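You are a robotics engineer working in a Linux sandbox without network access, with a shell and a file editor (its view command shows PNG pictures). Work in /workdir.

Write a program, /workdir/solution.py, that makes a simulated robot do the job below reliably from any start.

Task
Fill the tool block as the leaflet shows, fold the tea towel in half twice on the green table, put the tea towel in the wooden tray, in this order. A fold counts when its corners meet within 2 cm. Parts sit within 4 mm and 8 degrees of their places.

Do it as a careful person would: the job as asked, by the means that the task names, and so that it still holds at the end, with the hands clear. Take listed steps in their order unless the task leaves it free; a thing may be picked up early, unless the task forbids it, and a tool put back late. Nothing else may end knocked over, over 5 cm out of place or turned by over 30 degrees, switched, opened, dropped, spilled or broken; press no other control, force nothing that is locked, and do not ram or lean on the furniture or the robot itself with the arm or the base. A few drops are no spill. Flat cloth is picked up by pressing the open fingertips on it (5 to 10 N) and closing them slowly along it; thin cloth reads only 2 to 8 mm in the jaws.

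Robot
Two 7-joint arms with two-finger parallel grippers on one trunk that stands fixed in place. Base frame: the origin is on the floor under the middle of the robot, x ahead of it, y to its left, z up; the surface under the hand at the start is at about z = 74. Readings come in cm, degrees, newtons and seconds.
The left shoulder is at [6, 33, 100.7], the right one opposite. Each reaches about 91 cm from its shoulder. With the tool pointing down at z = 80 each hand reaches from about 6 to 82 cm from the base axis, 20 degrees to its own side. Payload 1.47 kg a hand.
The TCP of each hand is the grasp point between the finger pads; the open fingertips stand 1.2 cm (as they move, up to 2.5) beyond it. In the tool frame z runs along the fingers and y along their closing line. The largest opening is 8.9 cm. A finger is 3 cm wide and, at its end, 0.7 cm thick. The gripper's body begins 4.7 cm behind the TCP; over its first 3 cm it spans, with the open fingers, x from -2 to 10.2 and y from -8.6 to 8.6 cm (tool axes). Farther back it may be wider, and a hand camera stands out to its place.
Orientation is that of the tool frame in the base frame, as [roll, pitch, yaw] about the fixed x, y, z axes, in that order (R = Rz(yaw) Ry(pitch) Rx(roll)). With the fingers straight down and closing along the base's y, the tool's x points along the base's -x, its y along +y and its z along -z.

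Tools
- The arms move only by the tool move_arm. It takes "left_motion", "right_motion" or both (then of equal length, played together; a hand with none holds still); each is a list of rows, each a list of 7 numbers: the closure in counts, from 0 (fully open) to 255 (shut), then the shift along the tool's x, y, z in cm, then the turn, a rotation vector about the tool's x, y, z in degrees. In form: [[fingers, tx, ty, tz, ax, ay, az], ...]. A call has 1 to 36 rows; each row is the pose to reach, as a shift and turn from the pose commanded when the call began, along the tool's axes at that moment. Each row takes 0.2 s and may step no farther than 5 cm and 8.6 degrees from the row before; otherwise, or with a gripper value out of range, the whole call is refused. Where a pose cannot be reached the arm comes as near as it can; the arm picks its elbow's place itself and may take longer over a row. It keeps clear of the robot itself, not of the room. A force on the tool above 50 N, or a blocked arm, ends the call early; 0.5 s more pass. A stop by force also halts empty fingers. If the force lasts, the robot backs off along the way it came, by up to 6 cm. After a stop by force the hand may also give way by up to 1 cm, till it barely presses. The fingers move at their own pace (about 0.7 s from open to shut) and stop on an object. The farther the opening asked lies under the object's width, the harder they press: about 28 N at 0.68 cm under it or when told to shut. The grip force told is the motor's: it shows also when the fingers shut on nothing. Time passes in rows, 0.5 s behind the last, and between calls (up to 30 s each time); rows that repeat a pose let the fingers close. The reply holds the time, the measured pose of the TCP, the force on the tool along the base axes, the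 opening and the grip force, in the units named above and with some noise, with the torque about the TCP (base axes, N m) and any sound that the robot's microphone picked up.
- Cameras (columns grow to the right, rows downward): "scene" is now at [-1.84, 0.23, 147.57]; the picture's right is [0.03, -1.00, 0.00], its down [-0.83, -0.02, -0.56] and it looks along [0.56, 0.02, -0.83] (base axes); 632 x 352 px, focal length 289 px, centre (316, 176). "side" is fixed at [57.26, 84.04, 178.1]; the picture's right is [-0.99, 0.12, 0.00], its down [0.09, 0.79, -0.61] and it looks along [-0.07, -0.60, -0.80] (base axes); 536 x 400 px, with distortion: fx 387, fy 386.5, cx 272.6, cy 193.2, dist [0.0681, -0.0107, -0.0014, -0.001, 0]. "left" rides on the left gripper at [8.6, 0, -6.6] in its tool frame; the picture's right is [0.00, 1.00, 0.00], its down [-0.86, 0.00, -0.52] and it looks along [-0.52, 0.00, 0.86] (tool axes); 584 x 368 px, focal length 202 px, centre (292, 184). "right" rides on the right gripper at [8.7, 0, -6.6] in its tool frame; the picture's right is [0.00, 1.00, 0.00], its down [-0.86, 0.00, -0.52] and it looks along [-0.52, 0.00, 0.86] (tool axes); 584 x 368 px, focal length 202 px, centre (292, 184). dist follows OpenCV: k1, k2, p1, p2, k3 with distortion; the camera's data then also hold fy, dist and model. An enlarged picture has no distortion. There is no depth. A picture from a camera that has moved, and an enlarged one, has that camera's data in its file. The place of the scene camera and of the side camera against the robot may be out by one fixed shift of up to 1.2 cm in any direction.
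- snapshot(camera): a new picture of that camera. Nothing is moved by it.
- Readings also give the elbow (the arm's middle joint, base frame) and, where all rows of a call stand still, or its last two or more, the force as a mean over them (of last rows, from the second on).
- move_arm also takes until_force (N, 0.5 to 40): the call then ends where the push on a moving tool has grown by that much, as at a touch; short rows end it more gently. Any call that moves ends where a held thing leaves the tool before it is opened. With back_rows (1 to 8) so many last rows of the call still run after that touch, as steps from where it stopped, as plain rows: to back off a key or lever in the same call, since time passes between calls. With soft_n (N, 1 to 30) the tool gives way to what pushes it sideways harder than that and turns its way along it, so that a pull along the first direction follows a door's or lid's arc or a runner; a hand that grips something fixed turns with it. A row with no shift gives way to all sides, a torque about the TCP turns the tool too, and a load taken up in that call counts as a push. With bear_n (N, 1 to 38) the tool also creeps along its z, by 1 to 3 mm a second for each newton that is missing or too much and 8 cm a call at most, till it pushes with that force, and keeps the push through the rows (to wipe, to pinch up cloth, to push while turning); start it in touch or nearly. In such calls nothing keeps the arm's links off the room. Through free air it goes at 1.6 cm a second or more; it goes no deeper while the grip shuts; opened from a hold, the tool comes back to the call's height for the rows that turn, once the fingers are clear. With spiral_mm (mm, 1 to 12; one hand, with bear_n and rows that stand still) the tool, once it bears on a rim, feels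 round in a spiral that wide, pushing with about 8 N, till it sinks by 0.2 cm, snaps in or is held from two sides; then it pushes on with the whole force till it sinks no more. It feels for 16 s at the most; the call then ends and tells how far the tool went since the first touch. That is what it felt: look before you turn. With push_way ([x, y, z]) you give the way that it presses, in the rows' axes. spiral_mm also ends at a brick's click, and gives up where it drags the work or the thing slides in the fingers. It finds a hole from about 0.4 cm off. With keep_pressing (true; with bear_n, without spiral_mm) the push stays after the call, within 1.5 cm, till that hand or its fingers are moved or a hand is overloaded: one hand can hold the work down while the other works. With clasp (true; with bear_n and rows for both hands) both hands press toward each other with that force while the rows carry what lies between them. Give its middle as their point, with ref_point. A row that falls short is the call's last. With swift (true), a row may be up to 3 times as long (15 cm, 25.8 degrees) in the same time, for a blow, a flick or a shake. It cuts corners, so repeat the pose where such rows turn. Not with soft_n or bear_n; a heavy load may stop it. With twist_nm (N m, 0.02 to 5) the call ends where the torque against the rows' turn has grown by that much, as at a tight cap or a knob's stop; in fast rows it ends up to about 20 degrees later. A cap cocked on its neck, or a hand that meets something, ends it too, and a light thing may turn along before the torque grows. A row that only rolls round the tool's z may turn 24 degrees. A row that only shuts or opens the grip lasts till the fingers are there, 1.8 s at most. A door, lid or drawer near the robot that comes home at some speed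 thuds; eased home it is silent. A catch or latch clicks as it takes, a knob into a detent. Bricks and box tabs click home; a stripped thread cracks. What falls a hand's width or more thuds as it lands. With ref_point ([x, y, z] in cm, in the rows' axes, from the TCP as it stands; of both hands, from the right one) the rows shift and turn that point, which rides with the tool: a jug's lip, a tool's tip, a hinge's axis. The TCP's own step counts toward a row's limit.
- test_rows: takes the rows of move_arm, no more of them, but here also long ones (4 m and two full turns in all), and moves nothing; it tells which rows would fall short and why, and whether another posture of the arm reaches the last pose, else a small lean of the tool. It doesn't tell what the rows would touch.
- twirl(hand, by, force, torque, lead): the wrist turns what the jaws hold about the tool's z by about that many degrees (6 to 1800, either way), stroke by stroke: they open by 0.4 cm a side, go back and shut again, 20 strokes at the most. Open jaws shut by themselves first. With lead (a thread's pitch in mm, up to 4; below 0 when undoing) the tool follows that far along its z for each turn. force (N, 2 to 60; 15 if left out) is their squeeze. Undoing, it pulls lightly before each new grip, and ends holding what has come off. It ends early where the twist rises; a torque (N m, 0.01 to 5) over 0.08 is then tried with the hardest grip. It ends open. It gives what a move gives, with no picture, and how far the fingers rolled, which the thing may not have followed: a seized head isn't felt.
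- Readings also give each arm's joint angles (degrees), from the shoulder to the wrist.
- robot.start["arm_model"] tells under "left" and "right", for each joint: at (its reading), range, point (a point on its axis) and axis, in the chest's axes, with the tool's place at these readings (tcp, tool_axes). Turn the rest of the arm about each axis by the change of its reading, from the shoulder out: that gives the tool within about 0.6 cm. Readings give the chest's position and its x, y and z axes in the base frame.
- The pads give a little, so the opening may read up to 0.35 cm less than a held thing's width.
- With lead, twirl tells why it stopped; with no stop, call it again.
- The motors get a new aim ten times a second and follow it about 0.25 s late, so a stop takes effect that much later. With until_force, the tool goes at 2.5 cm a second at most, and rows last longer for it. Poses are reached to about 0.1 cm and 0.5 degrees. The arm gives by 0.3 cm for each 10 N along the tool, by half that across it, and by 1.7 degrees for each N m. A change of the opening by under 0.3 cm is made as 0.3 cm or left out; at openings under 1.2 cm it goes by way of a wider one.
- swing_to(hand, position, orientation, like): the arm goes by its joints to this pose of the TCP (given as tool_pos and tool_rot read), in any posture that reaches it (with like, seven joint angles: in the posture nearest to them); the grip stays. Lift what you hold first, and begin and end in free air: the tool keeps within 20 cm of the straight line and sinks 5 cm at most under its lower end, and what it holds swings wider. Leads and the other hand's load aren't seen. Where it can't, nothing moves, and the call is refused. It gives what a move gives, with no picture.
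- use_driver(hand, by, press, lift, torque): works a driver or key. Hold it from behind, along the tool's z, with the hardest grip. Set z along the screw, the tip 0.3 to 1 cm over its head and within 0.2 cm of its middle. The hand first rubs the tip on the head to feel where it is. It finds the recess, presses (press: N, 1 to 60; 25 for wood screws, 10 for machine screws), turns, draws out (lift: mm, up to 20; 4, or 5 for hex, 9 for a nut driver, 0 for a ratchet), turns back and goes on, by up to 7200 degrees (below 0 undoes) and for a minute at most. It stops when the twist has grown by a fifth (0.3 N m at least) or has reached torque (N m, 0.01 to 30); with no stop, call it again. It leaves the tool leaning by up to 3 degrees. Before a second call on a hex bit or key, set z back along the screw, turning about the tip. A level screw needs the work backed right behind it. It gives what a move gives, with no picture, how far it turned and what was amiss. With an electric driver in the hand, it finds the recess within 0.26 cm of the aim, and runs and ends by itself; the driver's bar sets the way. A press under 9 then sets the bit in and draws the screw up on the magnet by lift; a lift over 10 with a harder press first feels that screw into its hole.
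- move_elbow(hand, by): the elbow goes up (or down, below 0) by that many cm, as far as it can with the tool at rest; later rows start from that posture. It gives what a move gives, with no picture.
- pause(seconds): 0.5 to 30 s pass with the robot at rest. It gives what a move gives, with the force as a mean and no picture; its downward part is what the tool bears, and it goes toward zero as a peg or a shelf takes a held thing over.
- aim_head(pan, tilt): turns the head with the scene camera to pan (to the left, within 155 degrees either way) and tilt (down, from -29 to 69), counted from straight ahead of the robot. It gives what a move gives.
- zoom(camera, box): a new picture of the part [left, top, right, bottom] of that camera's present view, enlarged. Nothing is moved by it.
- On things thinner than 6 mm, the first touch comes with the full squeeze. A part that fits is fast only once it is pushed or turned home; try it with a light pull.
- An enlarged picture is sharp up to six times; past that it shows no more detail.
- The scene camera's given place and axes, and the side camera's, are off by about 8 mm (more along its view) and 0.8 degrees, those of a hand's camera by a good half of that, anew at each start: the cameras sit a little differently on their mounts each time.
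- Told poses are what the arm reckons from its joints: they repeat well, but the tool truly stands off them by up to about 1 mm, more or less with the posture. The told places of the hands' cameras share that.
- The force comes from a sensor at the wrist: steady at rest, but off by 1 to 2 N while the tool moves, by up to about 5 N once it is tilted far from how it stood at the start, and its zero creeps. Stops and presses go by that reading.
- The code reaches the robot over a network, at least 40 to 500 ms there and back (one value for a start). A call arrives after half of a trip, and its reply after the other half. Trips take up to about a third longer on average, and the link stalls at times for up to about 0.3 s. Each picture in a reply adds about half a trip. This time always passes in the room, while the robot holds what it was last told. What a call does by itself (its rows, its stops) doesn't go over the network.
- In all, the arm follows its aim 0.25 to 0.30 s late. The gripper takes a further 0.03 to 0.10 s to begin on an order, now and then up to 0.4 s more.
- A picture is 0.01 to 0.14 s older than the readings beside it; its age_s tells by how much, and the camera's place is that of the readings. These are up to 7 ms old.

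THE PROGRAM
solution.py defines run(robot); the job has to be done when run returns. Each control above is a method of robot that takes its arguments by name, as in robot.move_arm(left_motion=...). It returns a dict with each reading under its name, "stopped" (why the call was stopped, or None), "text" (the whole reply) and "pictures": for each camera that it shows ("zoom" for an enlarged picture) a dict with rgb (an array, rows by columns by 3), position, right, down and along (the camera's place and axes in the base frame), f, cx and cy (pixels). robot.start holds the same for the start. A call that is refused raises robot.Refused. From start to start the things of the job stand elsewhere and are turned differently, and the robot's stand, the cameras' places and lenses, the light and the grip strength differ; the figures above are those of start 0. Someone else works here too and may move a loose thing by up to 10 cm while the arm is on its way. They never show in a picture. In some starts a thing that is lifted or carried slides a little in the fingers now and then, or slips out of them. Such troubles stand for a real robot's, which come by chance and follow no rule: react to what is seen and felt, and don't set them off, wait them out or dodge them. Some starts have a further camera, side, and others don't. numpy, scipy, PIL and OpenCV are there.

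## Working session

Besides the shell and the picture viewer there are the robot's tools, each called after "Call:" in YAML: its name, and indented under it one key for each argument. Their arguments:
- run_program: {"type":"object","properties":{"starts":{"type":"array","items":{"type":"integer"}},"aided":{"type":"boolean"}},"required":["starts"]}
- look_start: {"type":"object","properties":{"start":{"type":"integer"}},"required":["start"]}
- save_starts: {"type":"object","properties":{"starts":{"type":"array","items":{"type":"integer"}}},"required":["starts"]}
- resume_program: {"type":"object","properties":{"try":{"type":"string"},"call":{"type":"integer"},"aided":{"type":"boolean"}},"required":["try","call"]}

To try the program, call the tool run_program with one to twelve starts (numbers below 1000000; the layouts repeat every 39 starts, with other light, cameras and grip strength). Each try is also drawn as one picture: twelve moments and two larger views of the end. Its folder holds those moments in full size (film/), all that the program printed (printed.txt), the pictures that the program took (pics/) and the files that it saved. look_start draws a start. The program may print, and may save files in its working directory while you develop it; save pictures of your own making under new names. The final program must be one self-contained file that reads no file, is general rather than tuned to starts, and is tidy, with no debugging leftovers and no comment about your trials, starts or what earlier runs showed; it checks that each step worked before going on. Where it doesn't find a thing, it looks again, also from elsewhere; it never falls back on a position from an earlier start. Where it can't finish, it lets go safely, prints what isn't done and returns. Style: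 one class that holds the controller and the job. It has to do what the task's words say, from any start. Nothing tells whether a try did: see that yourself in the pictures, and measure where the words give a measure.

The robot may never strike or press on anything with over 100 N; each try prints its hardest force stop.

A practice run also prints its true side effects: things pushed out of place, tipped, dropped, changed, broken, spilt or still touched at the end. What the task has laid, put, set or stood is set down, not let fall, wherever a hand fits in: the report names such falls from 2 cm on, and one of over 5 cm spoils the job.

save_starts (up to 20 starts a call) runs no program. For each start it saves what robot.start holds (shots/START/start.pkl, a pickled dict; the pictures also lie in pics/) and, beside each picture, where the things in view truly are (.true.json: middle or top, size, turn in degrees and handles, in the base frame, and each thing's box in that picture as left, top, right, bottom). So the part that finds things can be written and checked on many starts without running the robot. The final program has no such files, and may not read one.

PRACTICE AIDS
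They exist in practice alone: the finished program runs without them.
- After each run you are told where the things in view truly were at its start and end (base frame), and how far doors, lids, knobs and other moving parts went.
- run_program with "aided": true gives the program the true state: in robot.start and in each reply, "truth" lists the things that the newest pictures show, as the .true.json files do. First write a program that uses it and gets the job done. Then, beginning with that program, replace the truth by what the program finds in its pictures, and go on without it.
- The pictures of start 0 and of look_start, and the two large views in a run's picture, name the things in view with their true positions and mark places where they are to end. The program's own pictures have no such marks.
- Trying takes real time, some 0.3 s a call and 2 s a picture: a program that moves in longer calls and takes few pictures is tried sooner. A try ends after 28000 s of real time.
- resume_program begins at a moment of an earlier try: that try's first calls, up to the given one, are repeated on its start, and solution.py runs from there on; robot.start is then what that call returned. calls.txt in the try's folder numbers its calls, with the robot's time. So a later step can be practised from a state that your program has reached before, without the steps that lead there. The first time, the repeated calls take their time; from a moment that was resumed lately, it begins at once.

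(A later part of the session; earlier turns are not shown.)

View /workdir/view/m0.png

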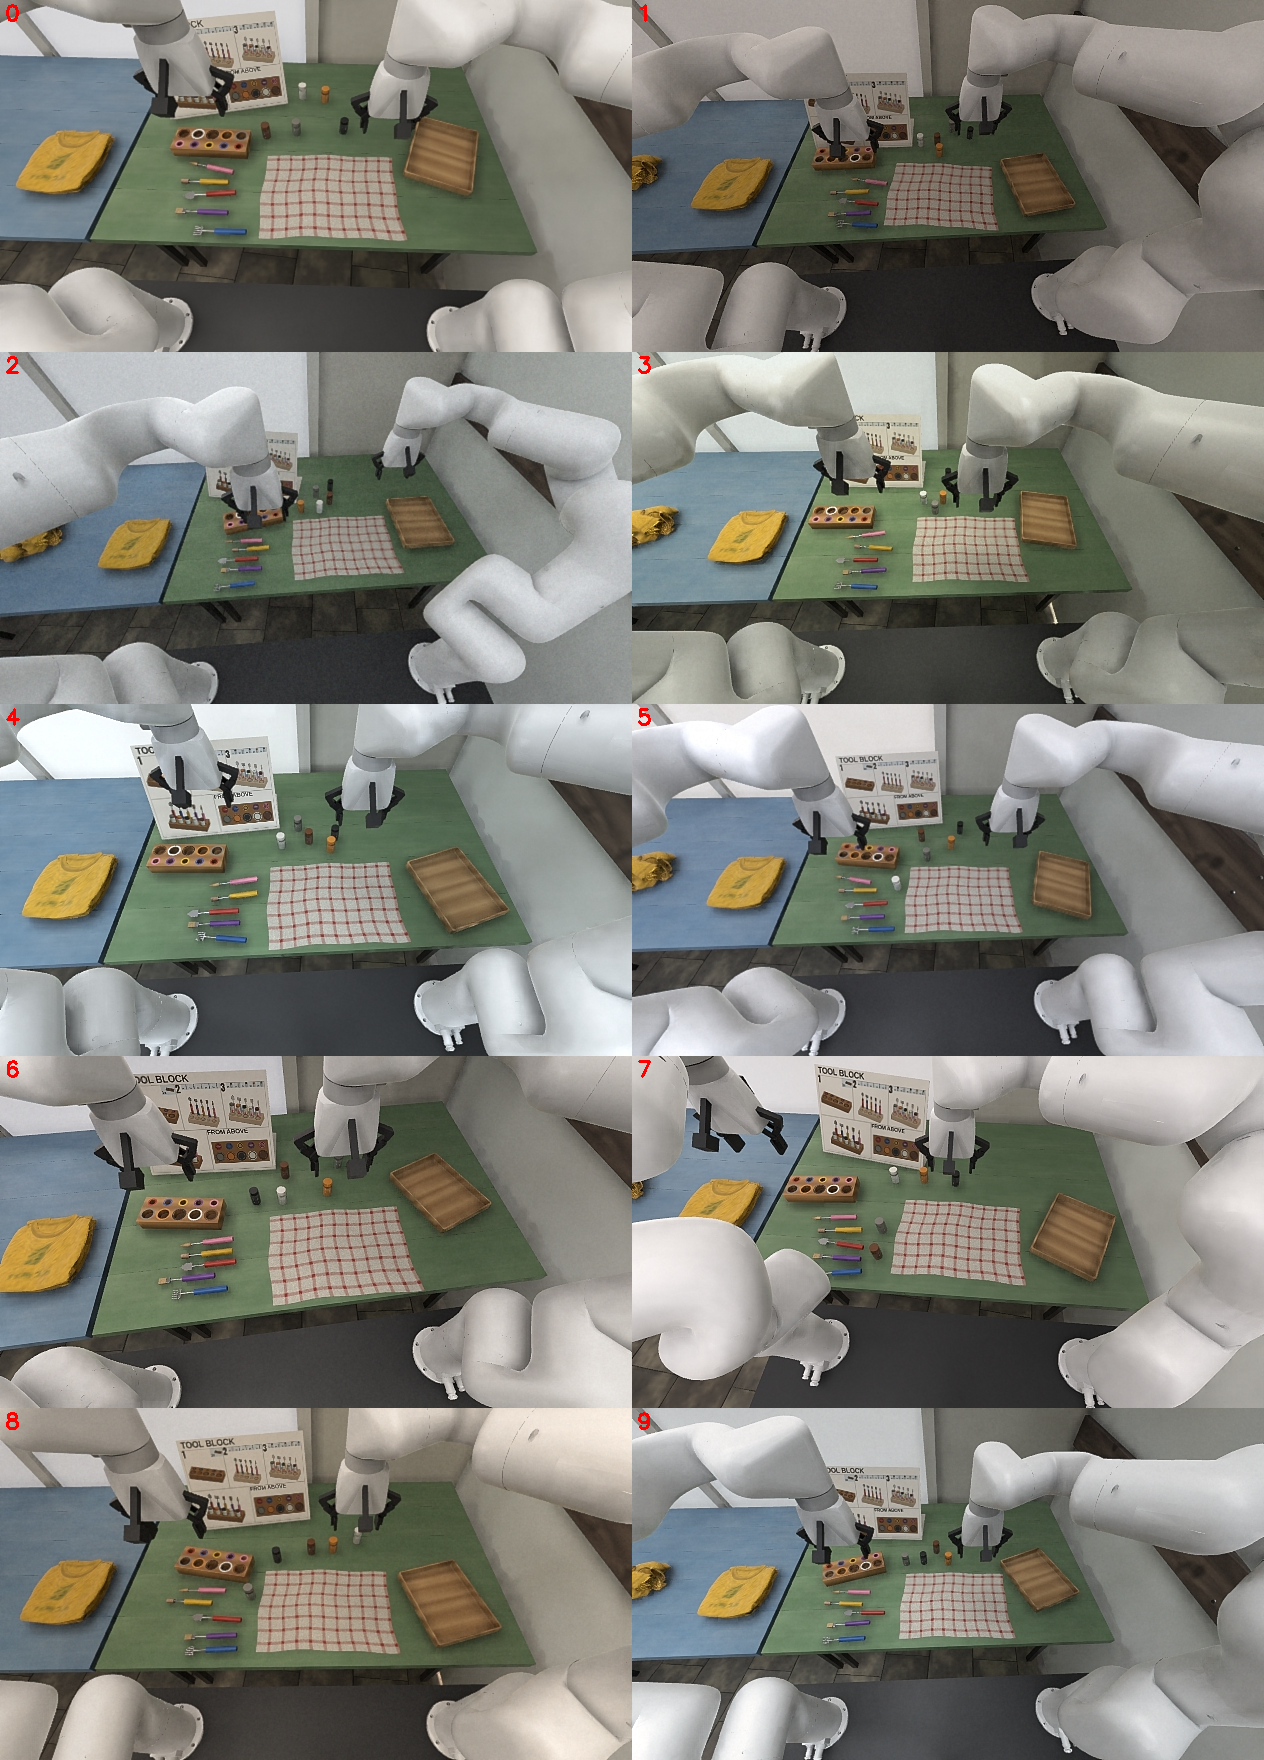

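View /workdir/view/m10.png

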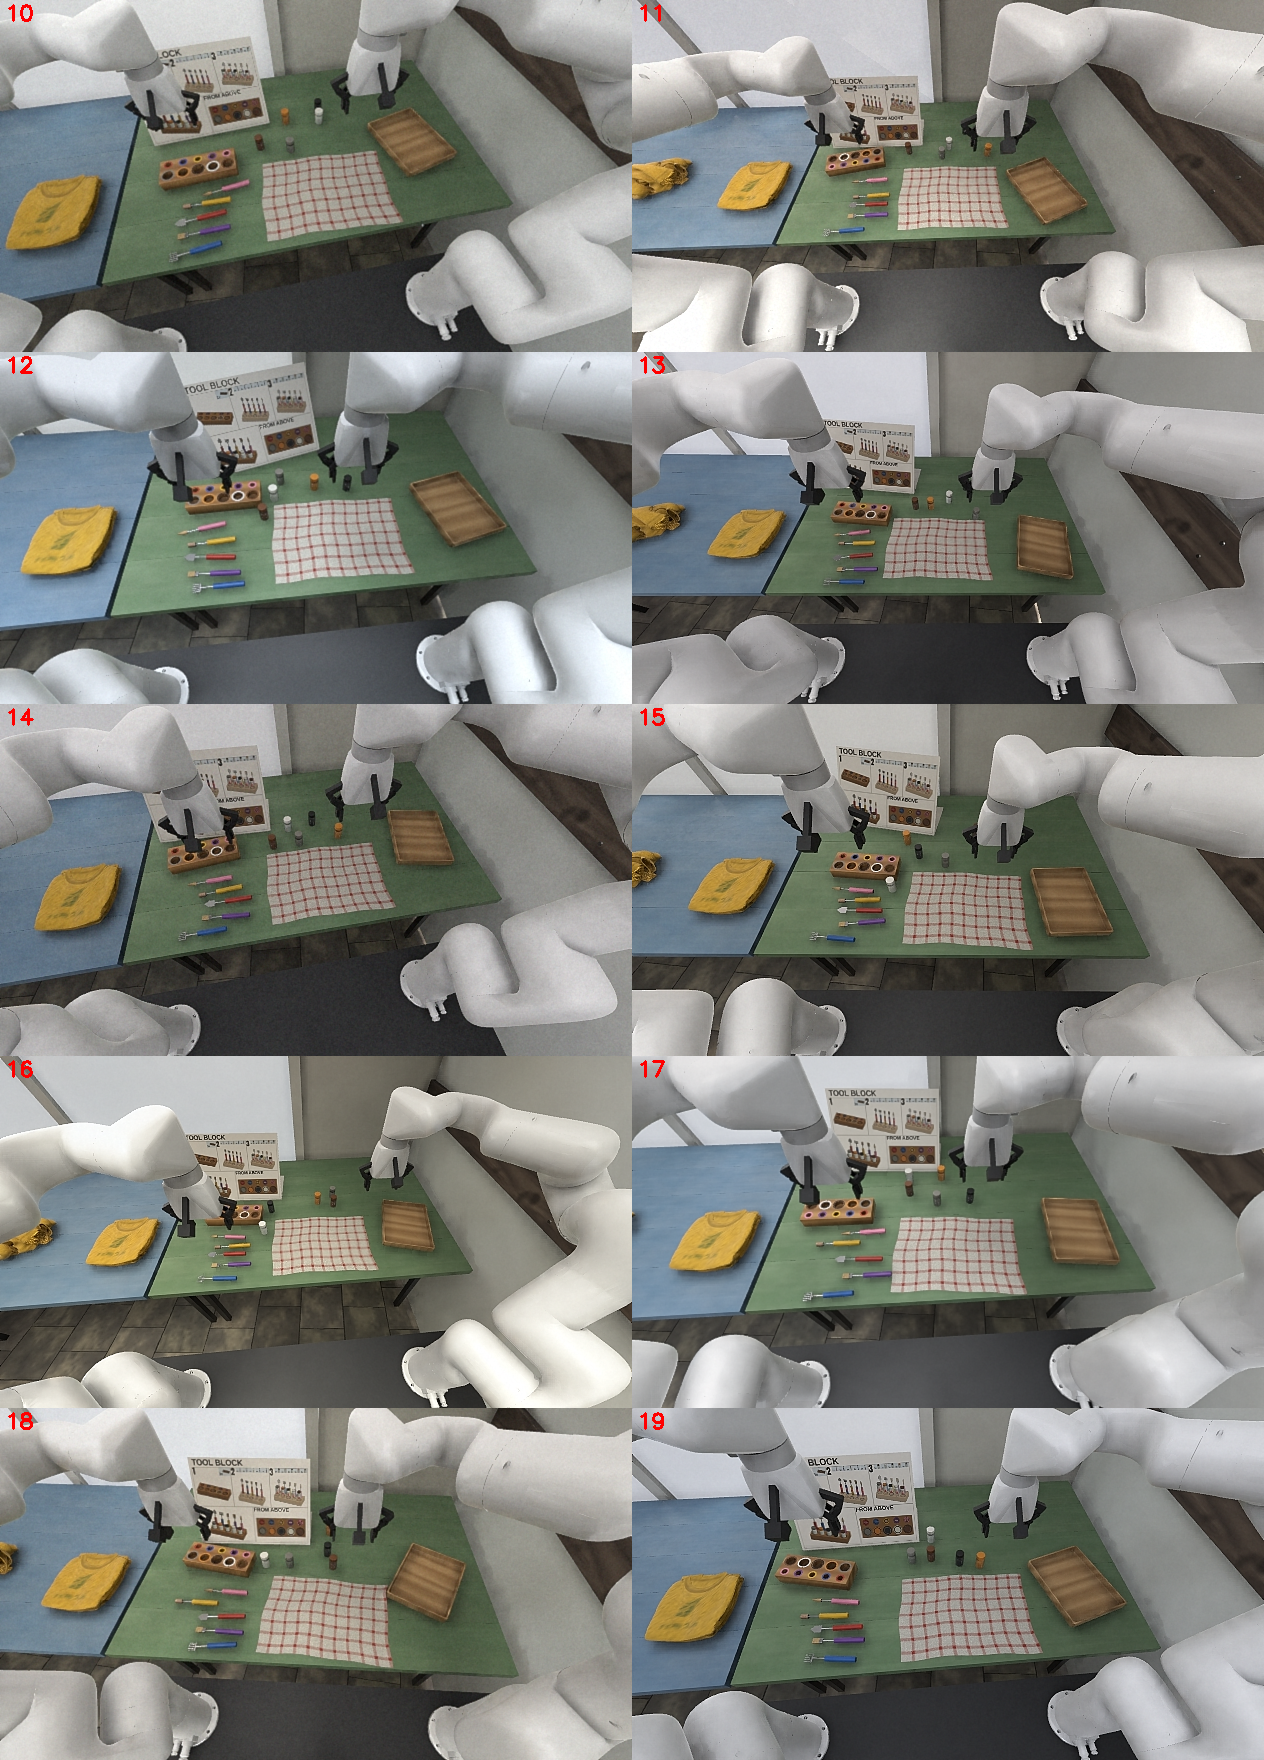

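```bash
cd /workdir; cat > dev/stats.py <<'E'
import json,glob,pickle,numpy as np
T={}
for i in range(40):
    d={}
    for f in glob.glob(f'shots/{i}/pics/*.true.json'):
        for t in json.load(open(f))['things']:
            k=t['name']+('_top' if 'top' in t else '')
            d[k]=t
    T[i]=d
pickle.dump(T,open('dev/truth.pkl','wb'))
names=sorted({k for d in T.values() for k in d})
print(names)
for n in names:
    L=[d[n] for d in T.values() if n in d]
    c=np.array([t.get('centre',t.get('top')) for t in L])
    print(n,len(L),c.min(0),c.max(0),{tuple(t.get('size',[])) for t in L},sorted(t.get('yaw',0) for t in L) if 'vial' not in n else '')
for i,d in T.items():
    s=pickle.load(open(f'shots/{i}/start.pkl','rb'))
    c=np.array(d['tea towel']['own_corners'])
    print(i,d['tool block']['centre'],d['tool block']['yaw'],'table',d['green table_top']['top'],d['green table_top']['yaw'],'towel',d['tea towel']['centre'],np.round(np.linalg.norm(c-np.roll(c,1,0),axis=1),1),round(np.degrees(np.arctan2(*(c[1]-c[0])[1::-1])),1),s['chest position'],s['pictures']['scene']['f'],s['pictures']['left']['f'],s['pictures']['right']['f'],list(s['pictures']))
E
python3 dev/stats.py
```

```text
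['bark vial', 'chalk vial', 'charcoal vial', 'gravel vial', 'green table_top', 'little brush', 'little dibber', 'little rake', 'little spade', 'little tamper', 'sand vial', 'tea towel', 'tool block', 'tool block leaflet', 'wooden tray', 'wooden tray_top']
bark vial 40 [ 32.3 -18.3  77. ] [83.3 25.2 77. ] {(3.0, 3.0, 6.0)} 
chalk vial 40 [ 47.4 -19.2  77. ] [84.6 24.9 77.1] {(3.0, 3.0, 6.0)} 
charcoal vial 40 [ 57.1 -28.1  77. ] [82.8 14.4 77. ] {(3.0, 3.0, 6.0)} 
gravel vial 40 [ 41.7 -22.4  77. ] [82.4 25.2 77. ] {(3.0, 3.0, 6.0)} 
green table_top 40 [ 61.5 -15.   74. ] [76.5  5.  74. ] {(118.0, 78.0)} [90.0, 90.0, 90.0, 90.0, 90.0, 90.0, 90.0, 90.0, 90.0, 90.0, 90.0, 90.0, 90.0, 90.0, 90.0, 90.0, 90.0, 90.0, 90.0, 90.0, 90.0, 90.0, 90.0, 90.0, 90.0, 90.0, 90.0, 90.0, 90.0, 90.0, 90.0, 90.0, 90.0, 90.0, 90.0, 90.0, 90.0, 90.0, 90.0, 90.0]
little brush 40 [30.2 14.1 74.7] [46.5 38.1 74.7] {(1.6, 1.5, 14.8)} [-180.0, -180.0, -180.0, -180.0, -180.0, -179.0, -179.0, -179.0, -179.0, -179.0, -178.0, -178.0, -178.0, -177.0, -177.0, -177.0, -176.0, -174.0, 173.0, 173.0, 175.0, 175.0, 176.0, 177.0, 177.0, 177.0, 177.0, 178.0, 178.0, 178.0, 178.0, 178.0, 178.0, 178.0, 179.0, 179.0, 179.0, 179.0, 180.0, 180.0]
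little dibber 40 [44.1 11.8 74.7] [60.4 42.8 74.7] {(1.5, 1.5, 15.0)} [-179.0, -179.0, -179.0, -179.0, -178.0, -178.0, -178.0, -177.0, -177.0, -177.0, -176.0, -175.0, -174.0, -173.0, -173.0, -173.0, -172.0, -172.0, -172.0, -171.0, -170.0, -168.0, -167.0, 167.0, 167.0, 167.0, 167.0, 171.0, 172.0, 174.0, 174.0, 177.0, 177.0, 178.0, 178.0, 179.0, 179.0, 179.0, 179.0, 179.0]
little rake 40 [25.3 11.2 74.7] [40.9 37.6 74.7] {(2.4, 1.5, 14.2)} [-180.0, -180.0, -180.0, -180.0, -179.0, -179.0, -178.0, -178.0, -178.0, -178.0, -177.0, -177.0, -176.0, -176.0, -175.0, -174.0, -173.0, -172.0, 170.0, 172.0, 173.0, 173.0, 173.0, 173.0, 174.0, 175.0, 175.0, 175.0, 175.0, 176.0, 177.0, 177.0, 178.0, 178.0, 179.0, 179.0, 179.0, 179.0, 180.0, 180.0]
little spade 40 [34.8 11.7 74.7] [51.6 40.1 74.8] {(2.2, 1.5, 15.2)} [-180.0, -180.0, -180.0, -180.0, -180.0, -179.0, -178.0, -178.0, -178.0, -178.0, -177.0, -177.0, -177.0, -176.0, -176.0, -176.0, -175.0, -174.0, -174.0, -174.0, -174.0, 171.0, 172.0, 173.0, 174.0, 174.0, 174.0, 175.0, 175.0, 176.0, 177.0, 177.0, 178.0, 178.0, 179.0, 179.0, 179.0, 179.0, 179.0, 180.0]
little tamper 40 [39.1 18.1 74.7] [55.3 42.6 74.7] {(1.5, 1.5, 14.2)} [-180.0, -180.0, -180.0, -180.0, -180.0, -180.0, -180.0, -180.0, -180.0, -178.0, -178.0, -178.0, -178.0, -178.0, -177.0, -177.0, -176.0, -176.0, -176.0, -175.0, -175.0, -174.0, -173.0, -173.0, -168.0, 172.0, 173.0, 173.0, 176.0, 176.0, 176.0, 176.0, 177.0, 178.0, 179.0, 179.0, 179.0, 179.0, 179.0, 180.0]
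sand vial 40 [ 37.8 -26.7  77. ] [85.4 24.3 77. ] {(3.0, 3.0, 6.0)} 
tea towel 40 [ 36.8 -18.4  74.1] [54.7  4.  74.1] {()} [0, 0, 0, 0, 0, 0, 0, 0, 0, 0, 0, 0, 0, 0, 0, 0, 0, 0, 0, 0, 0, 0, 0, 0, 0, 0, 0, 0, 0, 0, 0, 0, 0, 0, 0, 0, 0, 0, 0, 0]
tool block 40 [54.5 20.2 76. ] [71.8 49.5 76. ] {(24.0, 9.2, 4.0)} [-101.0, -100.0, -100.0, -100.0, -99.0, -99.0, -97.0, -95.0, -95.0, -94.0, -94.0, -94.0, -93.0, -93.0, -92.0, -90.0, -89.0, -86.0, -86.0, -86.0, -86.0, -85.0, -83.0, -82.0, -81.0, -79.0, -74.0, -72.0, 77.0, 84.0, 87.0, 87.0, 89.0, 89.0, 89.0, 89.0, 100.0, 101.0, 103.0, 109.0]
tool block leaflet 11 [76.2  7.9 87.3] [88.8 31.7 87.3] {(42.0, 19.3, 26.5)} [-98.0, -98.0, -97.0, -91.0, -91.0, -90.0, -90.0, -89.0, -88.0, -85.0, -85.0]
wooden tray 28 [ 39.9 -52.3  75.4] [ 62.6 -33.8  75.4] {(20.0, 26.0, 2.8)} [-118.0, -114.0, -112.0, -110.0, -110.0, -110.0, -110.0, -109.0, -107.0, -106.0, -105.0, -102.0, -96.0, -92.0, -89.0, -88.0, -87.0, -81.0, -76.0, -76.0, -76.0, -75.0, -75.0, -73.0, -73.0, -69.0, -69.0, -68.0]
wooden tray_top 40 [ 39.9 -56.6  74.5] [ 62.6 -33.8  74.5] {(18.4, 24.4)} [61.0, 62.0, 63.0, 66.0, 68.0, 70.0, 70.0, 70.0, 70.0, 71.0, 71.0, 73.0, 74.0, 75.0, 75.0, 78.0, 79.0, 79.0, 84.0, 86.0, 88.0, 90.0, 91.0, 92.0, 93.0, 99.0, 101.0, 103.0, 104.0, 104.0, 104.0, 105.0, 105.0, 107.0, 107.0, 110.0, 111.0, 111.0, 112.0, 112.0]
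0 [59.5, 33.7, 76.0] 89.0 table [66.5, 0.0, 74.0] 90.0 towel [42.8, -4.6, 74.1] [40.3 28.1 40.2 28.1] 1.8 [0.01, -0.01, 100.7] 288.9 202.0 202.0 ['scene', 'right', 'left', 'side']
1 [61.5, 37.5, 76.0] -90.0 table [66.5, 0.0, 74.0] 90.0 towel [43.7, -1.8, 74.1] [40.3 28.1 40.3 28.1] -5.1 [0.01, 0.0, 100.7] 225.9 202.0 202.0 ['scene', 'right', 'left', 'side']
2 [65.3, 22.3, 76.0] 103.0 table [71.5, -10.0, 74.0] 90.0 towel [50.3, -14.3, 74.1] [40.3 28.1 40.3 28.1] 0.6 [0.01, -0.0, 100.71] 227.3 202.0 202.0 ['scene', 'right', 'left', 'side']
3 [58.9, 38.8, 76.0] 89.0 table [66.5, -5.0, 74.0] 90.0 towel [45.1, -10.2, 74.1] [40.2 28.2 40.2 28.1] -0.8 [0.01, -0.01, 100.71] 230.9 202.0 202.0 ['scene', 'right', 'left', 'side']
4 [54.5, 37.8, 76.0] 87.0 table [61.5, -5.0, 74.0] 90.0 towel [37.3, -9.1, 74.1] [40.3 28.2 40.2 28.1] 1.4 [-0.0, -0.01, 100.69] 268.3 202.0 202.0 ['scene', 'right', 'left', 'side']
5 [62.4, 28.7, 76.0] -97.0 table [66.5, -5.0, 74.0] 90.0 towel [42.9, -8.0, 74.1] [40.2 28.2 40.2 28.1] -0.8 [0.01, -0.02, 100.71] 229.1 202.0 202.0 ['scene', 'right', 'left', 'side']
6 [54.6, 30.8, 76.0] -99.0 table [61.5, -10.0, 74.0] 90.0 towel [36.8, -14.5, 74.1] [40.2 28.2 40.3 28.1] -1.0 [-0.0, 0.01, 100.71] 287.7 202.0 202.0 ['scene', 'right', 'left', 'side']
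7 [56.3, 49.5, 76.0] -86.0 table [61.5, 5.0, 74.0] 90.0 towel [40.9, 0.1, 74.1] [40.3 28.1 40.2 28.1] -0.2 [0.01, 0.01, 100.71] 262.0 202.0 202.0 ['scene', 'right', 'left', 'side']
8 [55.6, 32.9, 76.0] -101.0 table [61.5, 0.0, 74.0] 90.0 towel [39.7, -3.4, 74.1] [40.3 28.2 40.3 28.2] -0.4 [-0.0, -0.01, 100.7] 274.3 202.0 202.0 ['scene', 'right', 'left', 'side']
9 [60.3, 35.1, 76.0] -74.0 table [66.5, 0.0, 74.0] 90.0 towel [43.6, -5.4, 74.1] [40.3 28.2 40.2 28.2] -1.0 [-0.02, 0.01, 100.71] 223.6 202.0 202.0 ['scene', 'right', 'left', 'side']
10 [58.4, 25.4, 76.0] -86.0 table [66.5, -10.0, 74.0] 90.0 towel [42.8, -14.1, 74.1] [40.2 28.2 40.2 28.1] -2.0 [0.01, 0.01, 100.69] 276.0 202.0 202.0 ['scene', 'right', 'left', 'side']
11 [61.7, 39.0, 76.0] 101.0 table [66.5, 0.0, 74.0] 90.0 towel [44.1, -1.5, 74.1] [40.3 28.1 40.2 28.2] 0.2 [-0.0, -0.0, 100.7] 215.5 202.0 202.0 ['scene', 'right', 'left', 'side']
12 [62.7, 22.2, 76.0] -89.0 table [66.5, -10.0, 74.0] 90.0 towel [44.7, -13.4, 74.1] [40.2 28.1 40.3 28.2] -0.6 [-0.0, -0.0, 100.71] 275.1 202.0 202.0 ['scene', 'right', 'left', 'side']
13 [61.2, 33.7, 76.0] -95.0 table [66.5, 0.0, 74.0] 90.0 towel [45.9, 0.5, 74.1] [40.2 28.  39.9 28.1] 0.2 [-0.0, 0.0, 100.69] 216.7 202.0 202.0 ['scene', 'right', 'left', 'side']
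14 [61.9, 28.2, 76.0] -83.0 table [66.5, -10.0, 74.0] 90.0 towel [44.7, -13.4, 74.1] [40.2 28.1 40.3 28.2] -0.6 [-0.0, 0.01, 100.68] 255.0 202.0 202.0 ['scene', 'right', 'left', 'side']
15 [59.4, 31.5, 76.0] -94.0 table [66.5, 0.0, 74.0] 90.0 towel [43.5, -5.0, 74.1] [40.3 28.1 40.2 28.1] -1.8 [0.0, 0.0, 100.72] 253.3 202.0 202.0 ['scene', 'right', 'left', 'side']
16 [71.8, 28.9, 76.0] -93.0 table [76.5, -5.0, 74.0] 90.0 towel [54.7, -8.4, 74.1] [40.3 28.1 40.3 28.2] -0.6 [0.01, -0.0, 100.7] 221.8 202.0 202.0 ['scene', 'right', 'left', 'side']
17 [60.4, 34.0, 76.0] 89.0 table [66.5, -5.0, 74.0] 90.0 towel [42.7, -6.4, 74.1] [40.2 28.2 40.2 28.2] -3.5 [-0.01, -0.01, 100.7] 257.9 202.0 202.0 ['scene', 'right', 'left', 'side']
18 [57.6, 38.9, 76.0] -99.0 table [61.5, 5.0, 74.0] 90.0 towel [37.5, 0.0, 74.1] [40.2 27.6 39.8 28.1] -1.9 [-0.02, -0.0, 100.7] 262.5 202.0 202.0 ['scene', 'right', 'left', 'side']
19 [56.0, 37.7, 76.0] 77.0 table [61.5, -5.0, 74.0] 90.0 towel [37.8, -9.8, 74.1] [40.3 28.2 40.2 28.1] -0.2 [0.0, -0.01, 100.72] 270.3 202.0 202.0 ['scene', 'right', 'left', 'side']
20 [61.4, 24.6, 76.0] 84.0 table [66.5, -5.0, 74.0] 90.0 towel [43.7, -7.2, 74.1] [40.3 28.1 40.3 28.1] 1.6 [0.02, 0.01, 100.69] 292.0 202.0 202.0 ['scene', 'right', 'left', 'side']
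21 [58.6, 27.5, 76.0] -85.0 table [66.5, -5.0, 74.0] 90.0 towel [44.7, -8.4, 74.1] [40.2 28.1 40.3 28.2] -0.6 [-0.0, 0.0, 100.7] 256.9 202.0 202.0 ['scene', 'right', 'left', 'side']
22 [66.4, 20.2, 76.0] -100.0 table [71.5, -10.0, 74.0] 90.0 towel [48.1, -15.1, 74.1] [40.2 28.1 40.2 28.1] -1.2 [-0.0, 0.0, 100.71] 254.3 202.0 202.0 ['scene', 'right', 'left', 'side']
23 [55.6, 31.7, 76.0] -95.0 table [61.5, -5.0, 74.0] 90.0 towel [38.1, -9.1, 74.1] [40.2 28.1 40.3 28.2] 0.6 [0.0, -0.01, 100.71] 222.5 202.0 202.0 ['scene', 'right', 'left', 'side']
24 [61.9, 22.9, 76.0] -79.0 table [66.5, -15.0, 74.0] 90.0 towel [44.0, -15.7, 74.1] [40.1 28.1 40.2 28.1] -0.6 [0.0, 0.01, 100.7] 230.9 202.0 202.0 ['scene', 'right', 'left', 'side']
25 [64.1, 45.5, 76.0] 100.0 table [71.5, 5.0, 74.0] 90.0 towel [51.3, 3.5, 74.1] [40.3 28.1 40.2 28.1] -0.4 [-0.01, -0.01, 100.69] 287.1 202.0 202.0 ['scene', 'right', 'left', 'side']
26 [57.7, 21.3, 76.0] -81.0 table [61.5, -15.0, 74.0] 90.0 towel [39.7, -18.4, 74.1] [40.3 28.1 40.3 28.2] -0.4 [-0.02, -0.0, 100.71] 261.8 202.0 202.0 ['scene', 'right', 'left', 'side']
27 [60.2, 38.3, 76.0] -94.0 table [66.5, 5.0, 74.0] 90.0 towel [44.3, 0.8, 74.1] [40.3 28.1 40.3 28.1] -2.4 [-0.0, 0.01, 100.7] 269.0 202.0 202.0 ['scene', 'right', 'left', 'side']
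28 [54.7, 36.4, 76.0] 87.0 table [61.5, 0.0, 74.0] 90.0 towel [41.7, -4.6, 74.1] [40.4 28.2 40.1 28.2] -4.1 [0.01, 0.0, 100.7] 244.5 202.0 202.0 ['scene', 'right', 'left', 'side']
29 [59.0, 30.0, 76.0] -92.0 table [66.5, -5.0, 74.0] 90.0 towel [44.7, -8.4, 74.1] [40.3 28.2 40.3 28.2] -0.4 [0.0, 0.0, 100.7] 276.2 202.0 202.0 ['scene', 'right', 'left', 'side']
30 [60.5, 49.2, 76.0] -72.0 table [66.5, 5.0, 74.0] 90.0 towel [42.2, 2.1, 74.1] [40.3 28.2 40.2 28.2] -0.6 [0.01, 0.01, 100.7] 273.3 202.0 202.0 ['scene', 'right', 'left', 'side']
31 [56.7, 27.6, 76.0] -86.0 table [61.5, -10.0, 74.0] 90.0 towel [38.1, -13.9, 74.1] [40.3 28.  40.3 28.1] 2.9 [-0.0, -0.02, 100.7] 229.4 202.0 202.0 ['scene', 'right', 'left', 'side']
32 [67.3, 25.0, 76.0] -100.0 table [71.5, -10.0, 74.0] 90.0 towel [49.7, -13.4, 74.1] [40.2 28.1 40.3 28.2] -0.6 [-0.01, -0.01, 100.71] 254.8 202.0 202.0 ['scene', 'right', 'left', 'side']
33 [56.0, 39.9, 76.0] -100.0 table [61.5, 5.0, 74.0] 90.0 towel [39.9, 3.8, 74.1] [40.3 28.2 40.2 28.2] -0.6 [0.01, 0.0, 100.71] 219.9 202.0 202.0 ['scene', 'right', 'left', 'side']
34 [65.9, 32.2, 76.0] 109.0 table [71.5, -5.0, 74.0] 90.0 towel [49.7, -8.4, 74.1] [40.2 28.1 40.3 28.2] -0.6 [-0.01, -0.0, 100.72] 268.8 202.0 202.0 ['scene', 'right', 'left', 'side']
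35 [65.0, 27.4, 76.0] -86.0 table [71.5, -10.0, 74.0] 90.0 towel [49.7, -13.4, 74.1] [40.2 28.1 40.3 28.2] -0.6 [-0.01, 0.0, 100.69] 261.3 202.0 202.0 ['scene', 'right', 'left', 'side']
36 [59.3, 41.0, 76.0] -93.0 table [66.5, 5.0, 74.0] 90.0 towel [44.9, 4.0, 74.1] [40.3 28.2 40.2 28.2] -0.6 [0.01, 0.01, 100.7] 248.4 202.0 202.0 ['scene', 'right', 'left', 'side']
37 [56.5, 33.4, 76.0] -82.0 table [61.5, 0.0, 74.0] 90.0 towel [37.8, -4.7, 74.1] [40.3 28.1 40.3 28.1] -2.4 [0.01, -0.01, 100.71] 217.4 202.0 202.0 ['scene', 'right', 'left', 'side']
38 [60.8, 29.8, 76.0] -94.0 table [66.5, -5.0, 74.0] 90.0 towel [42.5, -6.3, 74.1] [40.2 28.1 40.3 28.2] -2.0 [-0.01, -0.01, 100.7] 287.3 202.0 202.0 ['scene', 'right', 'left', 'side']
39 [59.5, 33.7, 76.0] 89.0 table [66.5, 0.0, 74.0] 90.0 towel [42.8, -4.6, 74.1] [40.3 28.1 40.2 28.1] 1.8 [0.01, 0.0, 100.7] 221.3 202.0 202.0 ['scene', 'right', 'left', 'side']
```

```bash
cd /workdir; cat > solution.py <<'E'
import numpy as np
from PIL import Image
def run(robot):
    r=robot.start
    rows=[[0,0,3.0*k,0,0,0,0] for k in range(1,9)]
    rr=[[0,0,-2.0*k,0,0,0,0] for k in range(1,9)]
    r=robot.move_arm(left_motion=rows,right_motion=rr)
    print(r['text'], list(r['pictures']))
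    r=robot.snapshot(camera='scene')
    print(r['text'])
    for box in ([165,0,300,120],[165,10,240,70],[215,10,290,70],[165,55,240,115],[215,55,290,115],[160,115,260,170],[165,155,265,245],[255,75,360,145]):
        r=robot.zoom(camera='scene',box=box)
        print({k:(v if k!='rgb' else v.shape) for k,v in r['pictures']['zoom'].items()})
    print(r['text'])
    print(r.keys())
E
```

```text
(no output)
```

Call:
run_program:
  starts: [0]
  aided: true

```text
start 0: the program ran to its end; ended at 6 s after 10 calls; force stops 0; side effects: none; picture: runs/003_start0/film.png
truly, at the start (base frame, cm): tool block middle [59.5, 33.7, 76.0], turned 89.0 degrees; little spade middle [41.1, 30.8, 74.7], turned -174.0 degrees; little rake middle [29.5, 25.2, 74.7], turned -180.0 degrees; little tamper middle [45.3, 33.1, 74.7], turned -180.0 degrees; little brush middle [35.3, 31.6, 74.7], turned 179.0 degrees; little dibber middle [50.7, 32.6, 74.7], turned 167.0 degrees; gravel vial middle [66.4, 6.8, 77.0], turned 146.0 degrees; sand vial middle [83.0, -2.7, 77.0], turned 166.0 degrees; charcoal vial middle [67.6, -9.2, 77.0], turned -148.0 degrees; chalk vial middle [84.6, 5.7, 77.0], turned 20.0 degrees; bark vial middle [64.5, 16.8, 77.0], turned -86.0 degrees; tea towel middle [42.8, -4.6, 74.1], its own corners [[28.8, -25.6, 74.1], [56.9, -24.7, 74.1], [56.2, 15.5, 74.1], [28.1, 14.7, 74.1]], 100% lying open; green table top [66.5, 0.0, 74.0], turned 90.0 degrees; wooden tray top [58.4, -40.9, 74.5], turned 70.0 degrees; wooden tray middle [58.4, -40.9, 75.4], turned -110.0 degrees
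truly, at the end (base frame, cm): tool block middle [59.5, 33.7, 76.0], turned 89.0 degrees; little spade middle [41.1, 30.8, 74.7], turned -174.0 degrees; little rake middle [29.5, 25.2, 74.7], turned -180.0 degrees; little tamper middle [45.3, 33.1, 74.7], turned -180.0 degrees; little brush middle [35.3, 31.6, 74.7], turned 179.0 degrees; little dibber middle [50.7, 32.6, 74.7], turned 167.0 degrees; gravel vial middle [66.4, 6.8, 77.0], turned 146.0 degrees; sand vial middle [83.0, -2.7, 77.0], turned 166.0 degrees; charcoal vial middle [67.6, -9.2, 77.0], turned -148.0 degrees; chalk vial middle [84.6, 5.7, 77.0], turned 20.0 degrees; bark vial middle [64.5, 16.8, 77.0], turned -86.0 degrees; tea towel middle [42.8, -4.6, 74.1], its own corners [[28.8, -25.6, 74.1], [56.9, -24.7, 74.1], [56.2, 15.5, 74.1], [28.1, 14.7, 74.1]], 100% lying open; green table top [66.5, 0.0, 74.0], turned 90.0 degrees; wooden tray top [58.4, -40.9, 74.5], turned 70.0 degrees; wooden tray middle [58.4, -40.9, 75.4], turned -110.0 degrees
elbow: [4.32, -48.59, 126.01]
left joints allow a turn about the tool's z of: [40.0, -360.0]
right joints allow a turn about the tool's z of: [350.0, -60.0]
chest position: [0.01, -0.02, 100.7]
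chest axes: [[1.0, 0.0, 0.0], [0.0, 1.0, 0.0001], [0.0, -0.0001, 1.0]]
head pan, tilt: [1.6, 56.0] []
taken
{'position': array([ -1.84,   0.23, 147.57]), 'right': array([ 0.0274, -0.9996,  0.    ]), 'down': array([-0.8289, -0.0227, -0.559 ]), 'along': array([ 0.5588,  0.0153, -0.8292]), 'f': 847.4, 'cx': 560.9, 'cy': 516.3, 'age_s': 0.05, 'rgb': (352, 632, 3)}
{'position': array([ -1.84,   0.23, 147.57]), 'right': array([ 0.0274, -0.9996,  0.    ]), 'down': array([-0.8289, -0.0227, -0.559 ]), 'along': array([ 0.5588,  0.0153, -0.8292]), 'f': 1694.8, 'cx': 981.9, 'cy': 973.9, 'age_s': 0.02, 'rgb': (352, 632, 3)}
{'position': array([ -1.84,   0.23, 147.57]), 'right': array([ 0.0274, -0.9996,  0.    ]), 'down': array([-0.8289, -0.0227, -0.559 ]), 'along': array([ 0.5588,  0.0153, -0.8292]), 'f': 1694.8, 'cx': 688.5, 'cy': 973.9, 'age_s': 0.021, 'rgb': (352, 632, 3)}
{'position': array([ -1.84,   0.23, 147.57]), 'right': array([ 0.0274, -0.9996,  0.    ]), 'down': array([-0.8289, -0.0227, -0.559 ]), 'along': array([ 0.5588,  0.0153, -0.8292]), 'f': 1694.8, 'cx': 981.9, 'cy': 709.9, 'age_s': 0.032, 'rgb': (352, 632, 3)}
{'position': array([ -1.84,   0.23, 147.57]), 'right': array([ 0.0274, -0.9996,  0.    ]), 'down': array([-0.8289, -0.0227, -0.559 ]), 'along': array([ 0.5588,  0.0153, -0.8292]), 'f': 1694.8, 'cx': 688.5, 'cy': 709.9, 'age_s': 0.023, 'rgb': (352, 632, 3)}
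{'position': array([ -1.84,   0.23, 147.57]), 'right': array([ 0.0274, -0.9996,  0.    ]), 'down': array([-0.8289, -0.0227, -0.559 ]), 'along': array([ 0.5588,  0.0153, -0.8292]), 'f': 1825.8, 'cx': 985.9, 'cy': 387.7, 'age_s': 0.036, 'rgb': (352, 632, 3)}
{'position': array([ -1.84,   0.23, 147.57]), 'right': array([ 0.0274, -0.9996,  0.    ]), 'down': array([-0.8289, -0.0227, -0.559 ]), 'along': array([ 0.5588,  0.0153, -0.8292]), 'f': 1129.9, 'cx': 711.0, 'cy': 82.1, 'age_s': 0.03, 'rgb': (352, 632, 3)}
{'position': array([ -1.84,   0.23, 147.57]), 'right': array([ 0.0274, -0.9996,  0.    ]), 'down': array([-0.8289, -0.0227, -0.559 ]), 'along': array([ 0.5588,  0.0153, -0.8292]), 'f': 1452.7, 'cx': 358.7, 'cy': 507.9, 'age_s': 0.044, 'rgb': (352, 632, 3)}
5.03 times; it has an f, cx and cy of its own
dict_keys(['stopped', 'text', '5.03 times; it has an f, cx and cy of its own', 'truth', 'pictures'])
```

```bash
cd /workdir; ls -R runs/003_start0; cat runs/003_start0/printed.txt | head -30; cat runs/003_start0/calls.txt; cat > dev/mont.py <<'E'
import sys,cv2,numpy as np
def mont(files,out,cols=2,size=None,label=True):
    ims=[cv2.imread(f) for f in files]
    if size is None: size=ims[0].shape[1::-1]
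    ims=[cv2.resize(i,size,interpolation=cv2.INTER_AREA if i.shape[1]>size[0] else cv2.INTER_CUBIC) for i in ims]
    if label:
        for f,i in zip(files,ims): cv2.putText(i,f.split('/')[-1][:-4],(3,14),0,0.45,(0,0,255),1)
    while len(ims)%cols: ims.append(np.zeros_like(ims[0]))
    cv2.imwrite(out,np.vstack([np.hstack(ims[k:k+cols]) for k in range(0,len(ims),cols)]))
if __name__=='__main__':
    a=sys.argv
    size=None
    c=a[2].split(':')
    if len(c)>1: size=(int(c[1]),int(c[2]))
    mont(a[3:],a[1],int(c[0]),size)
E
python3 dev/mont.py view/a.png 2 runs/003_start0/pics/*zoom*.png
```

```text
runs/003_start0:
calls.txt
film
film.png
pics
printed.txt
solution.py

runs/003_start0/film:
00_0s.png
01_0s.png
02_0s.png
03_3s.png
04_3s.png
05_3s.png
06_3s.png
07_3s.png
08_3s.png
09_6s.png
10_6s.png
11_6s.png

runs/003_start0/pics:
000_left.json
000_left.png
000_right.json
000_right.png
000_scene.json
000_scene.png
000_side.json
000_side.png
002_scene.json
002_scene.png
003_zoom.json
003_zoom.png
004_zoom.json
004_zoom.png
005_zoom.json
005_zoom.png
006_zoom.json
006_zoom.png
007_zoom.json
007_zoom.png
008_zoom.json
008_zoom.png
009_zoom.json
009_zoom.png
010_zoom.json
010_zoom.png
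time_s: 2.3
left_tool_pos: [40.38, 46.64, 109.6]
left_tool_rot: [-179.9, 0.0, -180.0]
left_ft_force: [0.6, -0.1, 0.2]
left_ft_torque: [0.02, 0.09, 0.0]
left_width: 8.88
left_gripper_force: 0.0
left_joint angles: [47.2, -37.4, -48.0, 114.7, -26.7, 92.1, -175.3]
left_elbow: [-1.31, 46.69, 126.1]
right_tool_pos: [43.48, -31.62, 102.39]
right_tool_rot: [179.9, 0.0, -179.8]
right_ft_force: [-0.2, 0.1, -0.2]
right_ft_torque: [-0.01, -0.02, 0.01]
right_width: 8.88
right_gripper_force: 0.1
right_joint angles: [68.6, -37.2, -51.8, 125.9, -28.7, 80.5, -151.8]
right_elbow: [4.32, -48.59, 126.01]
left joints allow a turn about the tool's z of: [40.0, -360.0]
right joints allow a turn about the tool's z of: [350.0, -60.0]
chest position: [0.01, -0.02, 100.7]
chest axes: [[1.0, 0.0, 0.0], [0.0, 1.0, 0.0001], [0.0, -0.0001, 1.0]]
head pan, tilt: [1.6, 56.0] []
taken
{'position': array([ -1.84,   0.23, 147.57]), 'right': array([ 0.0274, -0.9996,  0.    ]), 'down': array([-0.8289, -0.0227, -0.559 ]), 'along': array([ 0.5588,  0.0153, -0.8292]), 'f': 847.4, 'cx': 560.9, 'cy': 516.3, 'age_s': 0.05, 'rgb': (352, 632, 3)}
{'position': array([ -1.84,   0.23, 147.57]), 'right': array([ 0.0274, -0.9996,  0.    ]), 'down': array([-0.8289, -0.0227, -0.559 ]), 'along': array([ 0.5588,  0.0153, -0.8292]), 'f': 1694.8, 'cx': 981.9, 'cy': 973.9, 'age_s': 0.02, 'rgb': (352, 632, 3)}
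{'position': array([ -1.84,   0.23, 147.57]), 'right': array([ 0.0274, -0.9996,  0.    ]), 'down': array([-0.8289, -0.0227, -0.559 ]), 'along': array([ 0.5588,  0.0153, -0.8292]), 'f': 1694.8, 'cx': 688.5, 'cy': 973.9, 'age_s': 0.021, 'rgb': (352, 632, 3)}
{'position': array([ -1.84,   0.23, 147.57]), 'right': array([ 0.0274, -0.9996,  0.    ]), 'down': array([-0.8289, -0.0227, -0.559 ]), 'along': array([ 0.5588,  0.0153, -0.8292]), 'f': 1694.8, 'cx': 981.9, 'cy': 709.9, 'age_s': 0.032, 'rgb': (352, 632, 3)}
{'position': array([ -1.84,   0.23, 147.57]), 'right': array([ 0.0274, -0.9996,  0.    ]), 'down': array([-0.8289, -0.0227, -0.559 ]), 'along': array([ 0.5588,  0.0153, -0.8292]), 'f': 1694.8, 'cx': 688.5, 'cy': 709.9, 'age_s': 0.023, 'rgb': (352, 632, 3)}
{'position': array([ -1.84,   0.23, 147.57]), 'right': array([ 0.0274, -0.9996,  0.    ]), 'down': array([-0.8289, -0.0227, -0.559 ]), 'along': array([ 0.5588,  0.0153, -0.8292]), 'f': 1825.8, 'cx': 985.9, 'cy': 387.7, 'age_s': 0.036, 'rgb': (352, 632, 3)}
{'position': array([ -1.84,   0.23, 147.57]), 'right': array([ 0.0274, -0.9996,  0.    ]), 'down': array([-0.8289, -0.0227, -0.559 ]), 'along': array([ 0.5588,  0.0153, -0.8292]), 'f': 1129.9, 'cx': 711.0, 'cy': 82.1, 'age_s': 0.03, 'rgb': (352, 632, 3)}
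1 2.3 s move_arm
2 2.6 s snapshot
3 3.0 s zoom
4 3.4 s zoom
5 3.8 s zoom
6 4.2 s zoom
7 4.6 s zoom
8 4.9 s zoom
9 5.3 s zoom
10 5.7 s zoom
```

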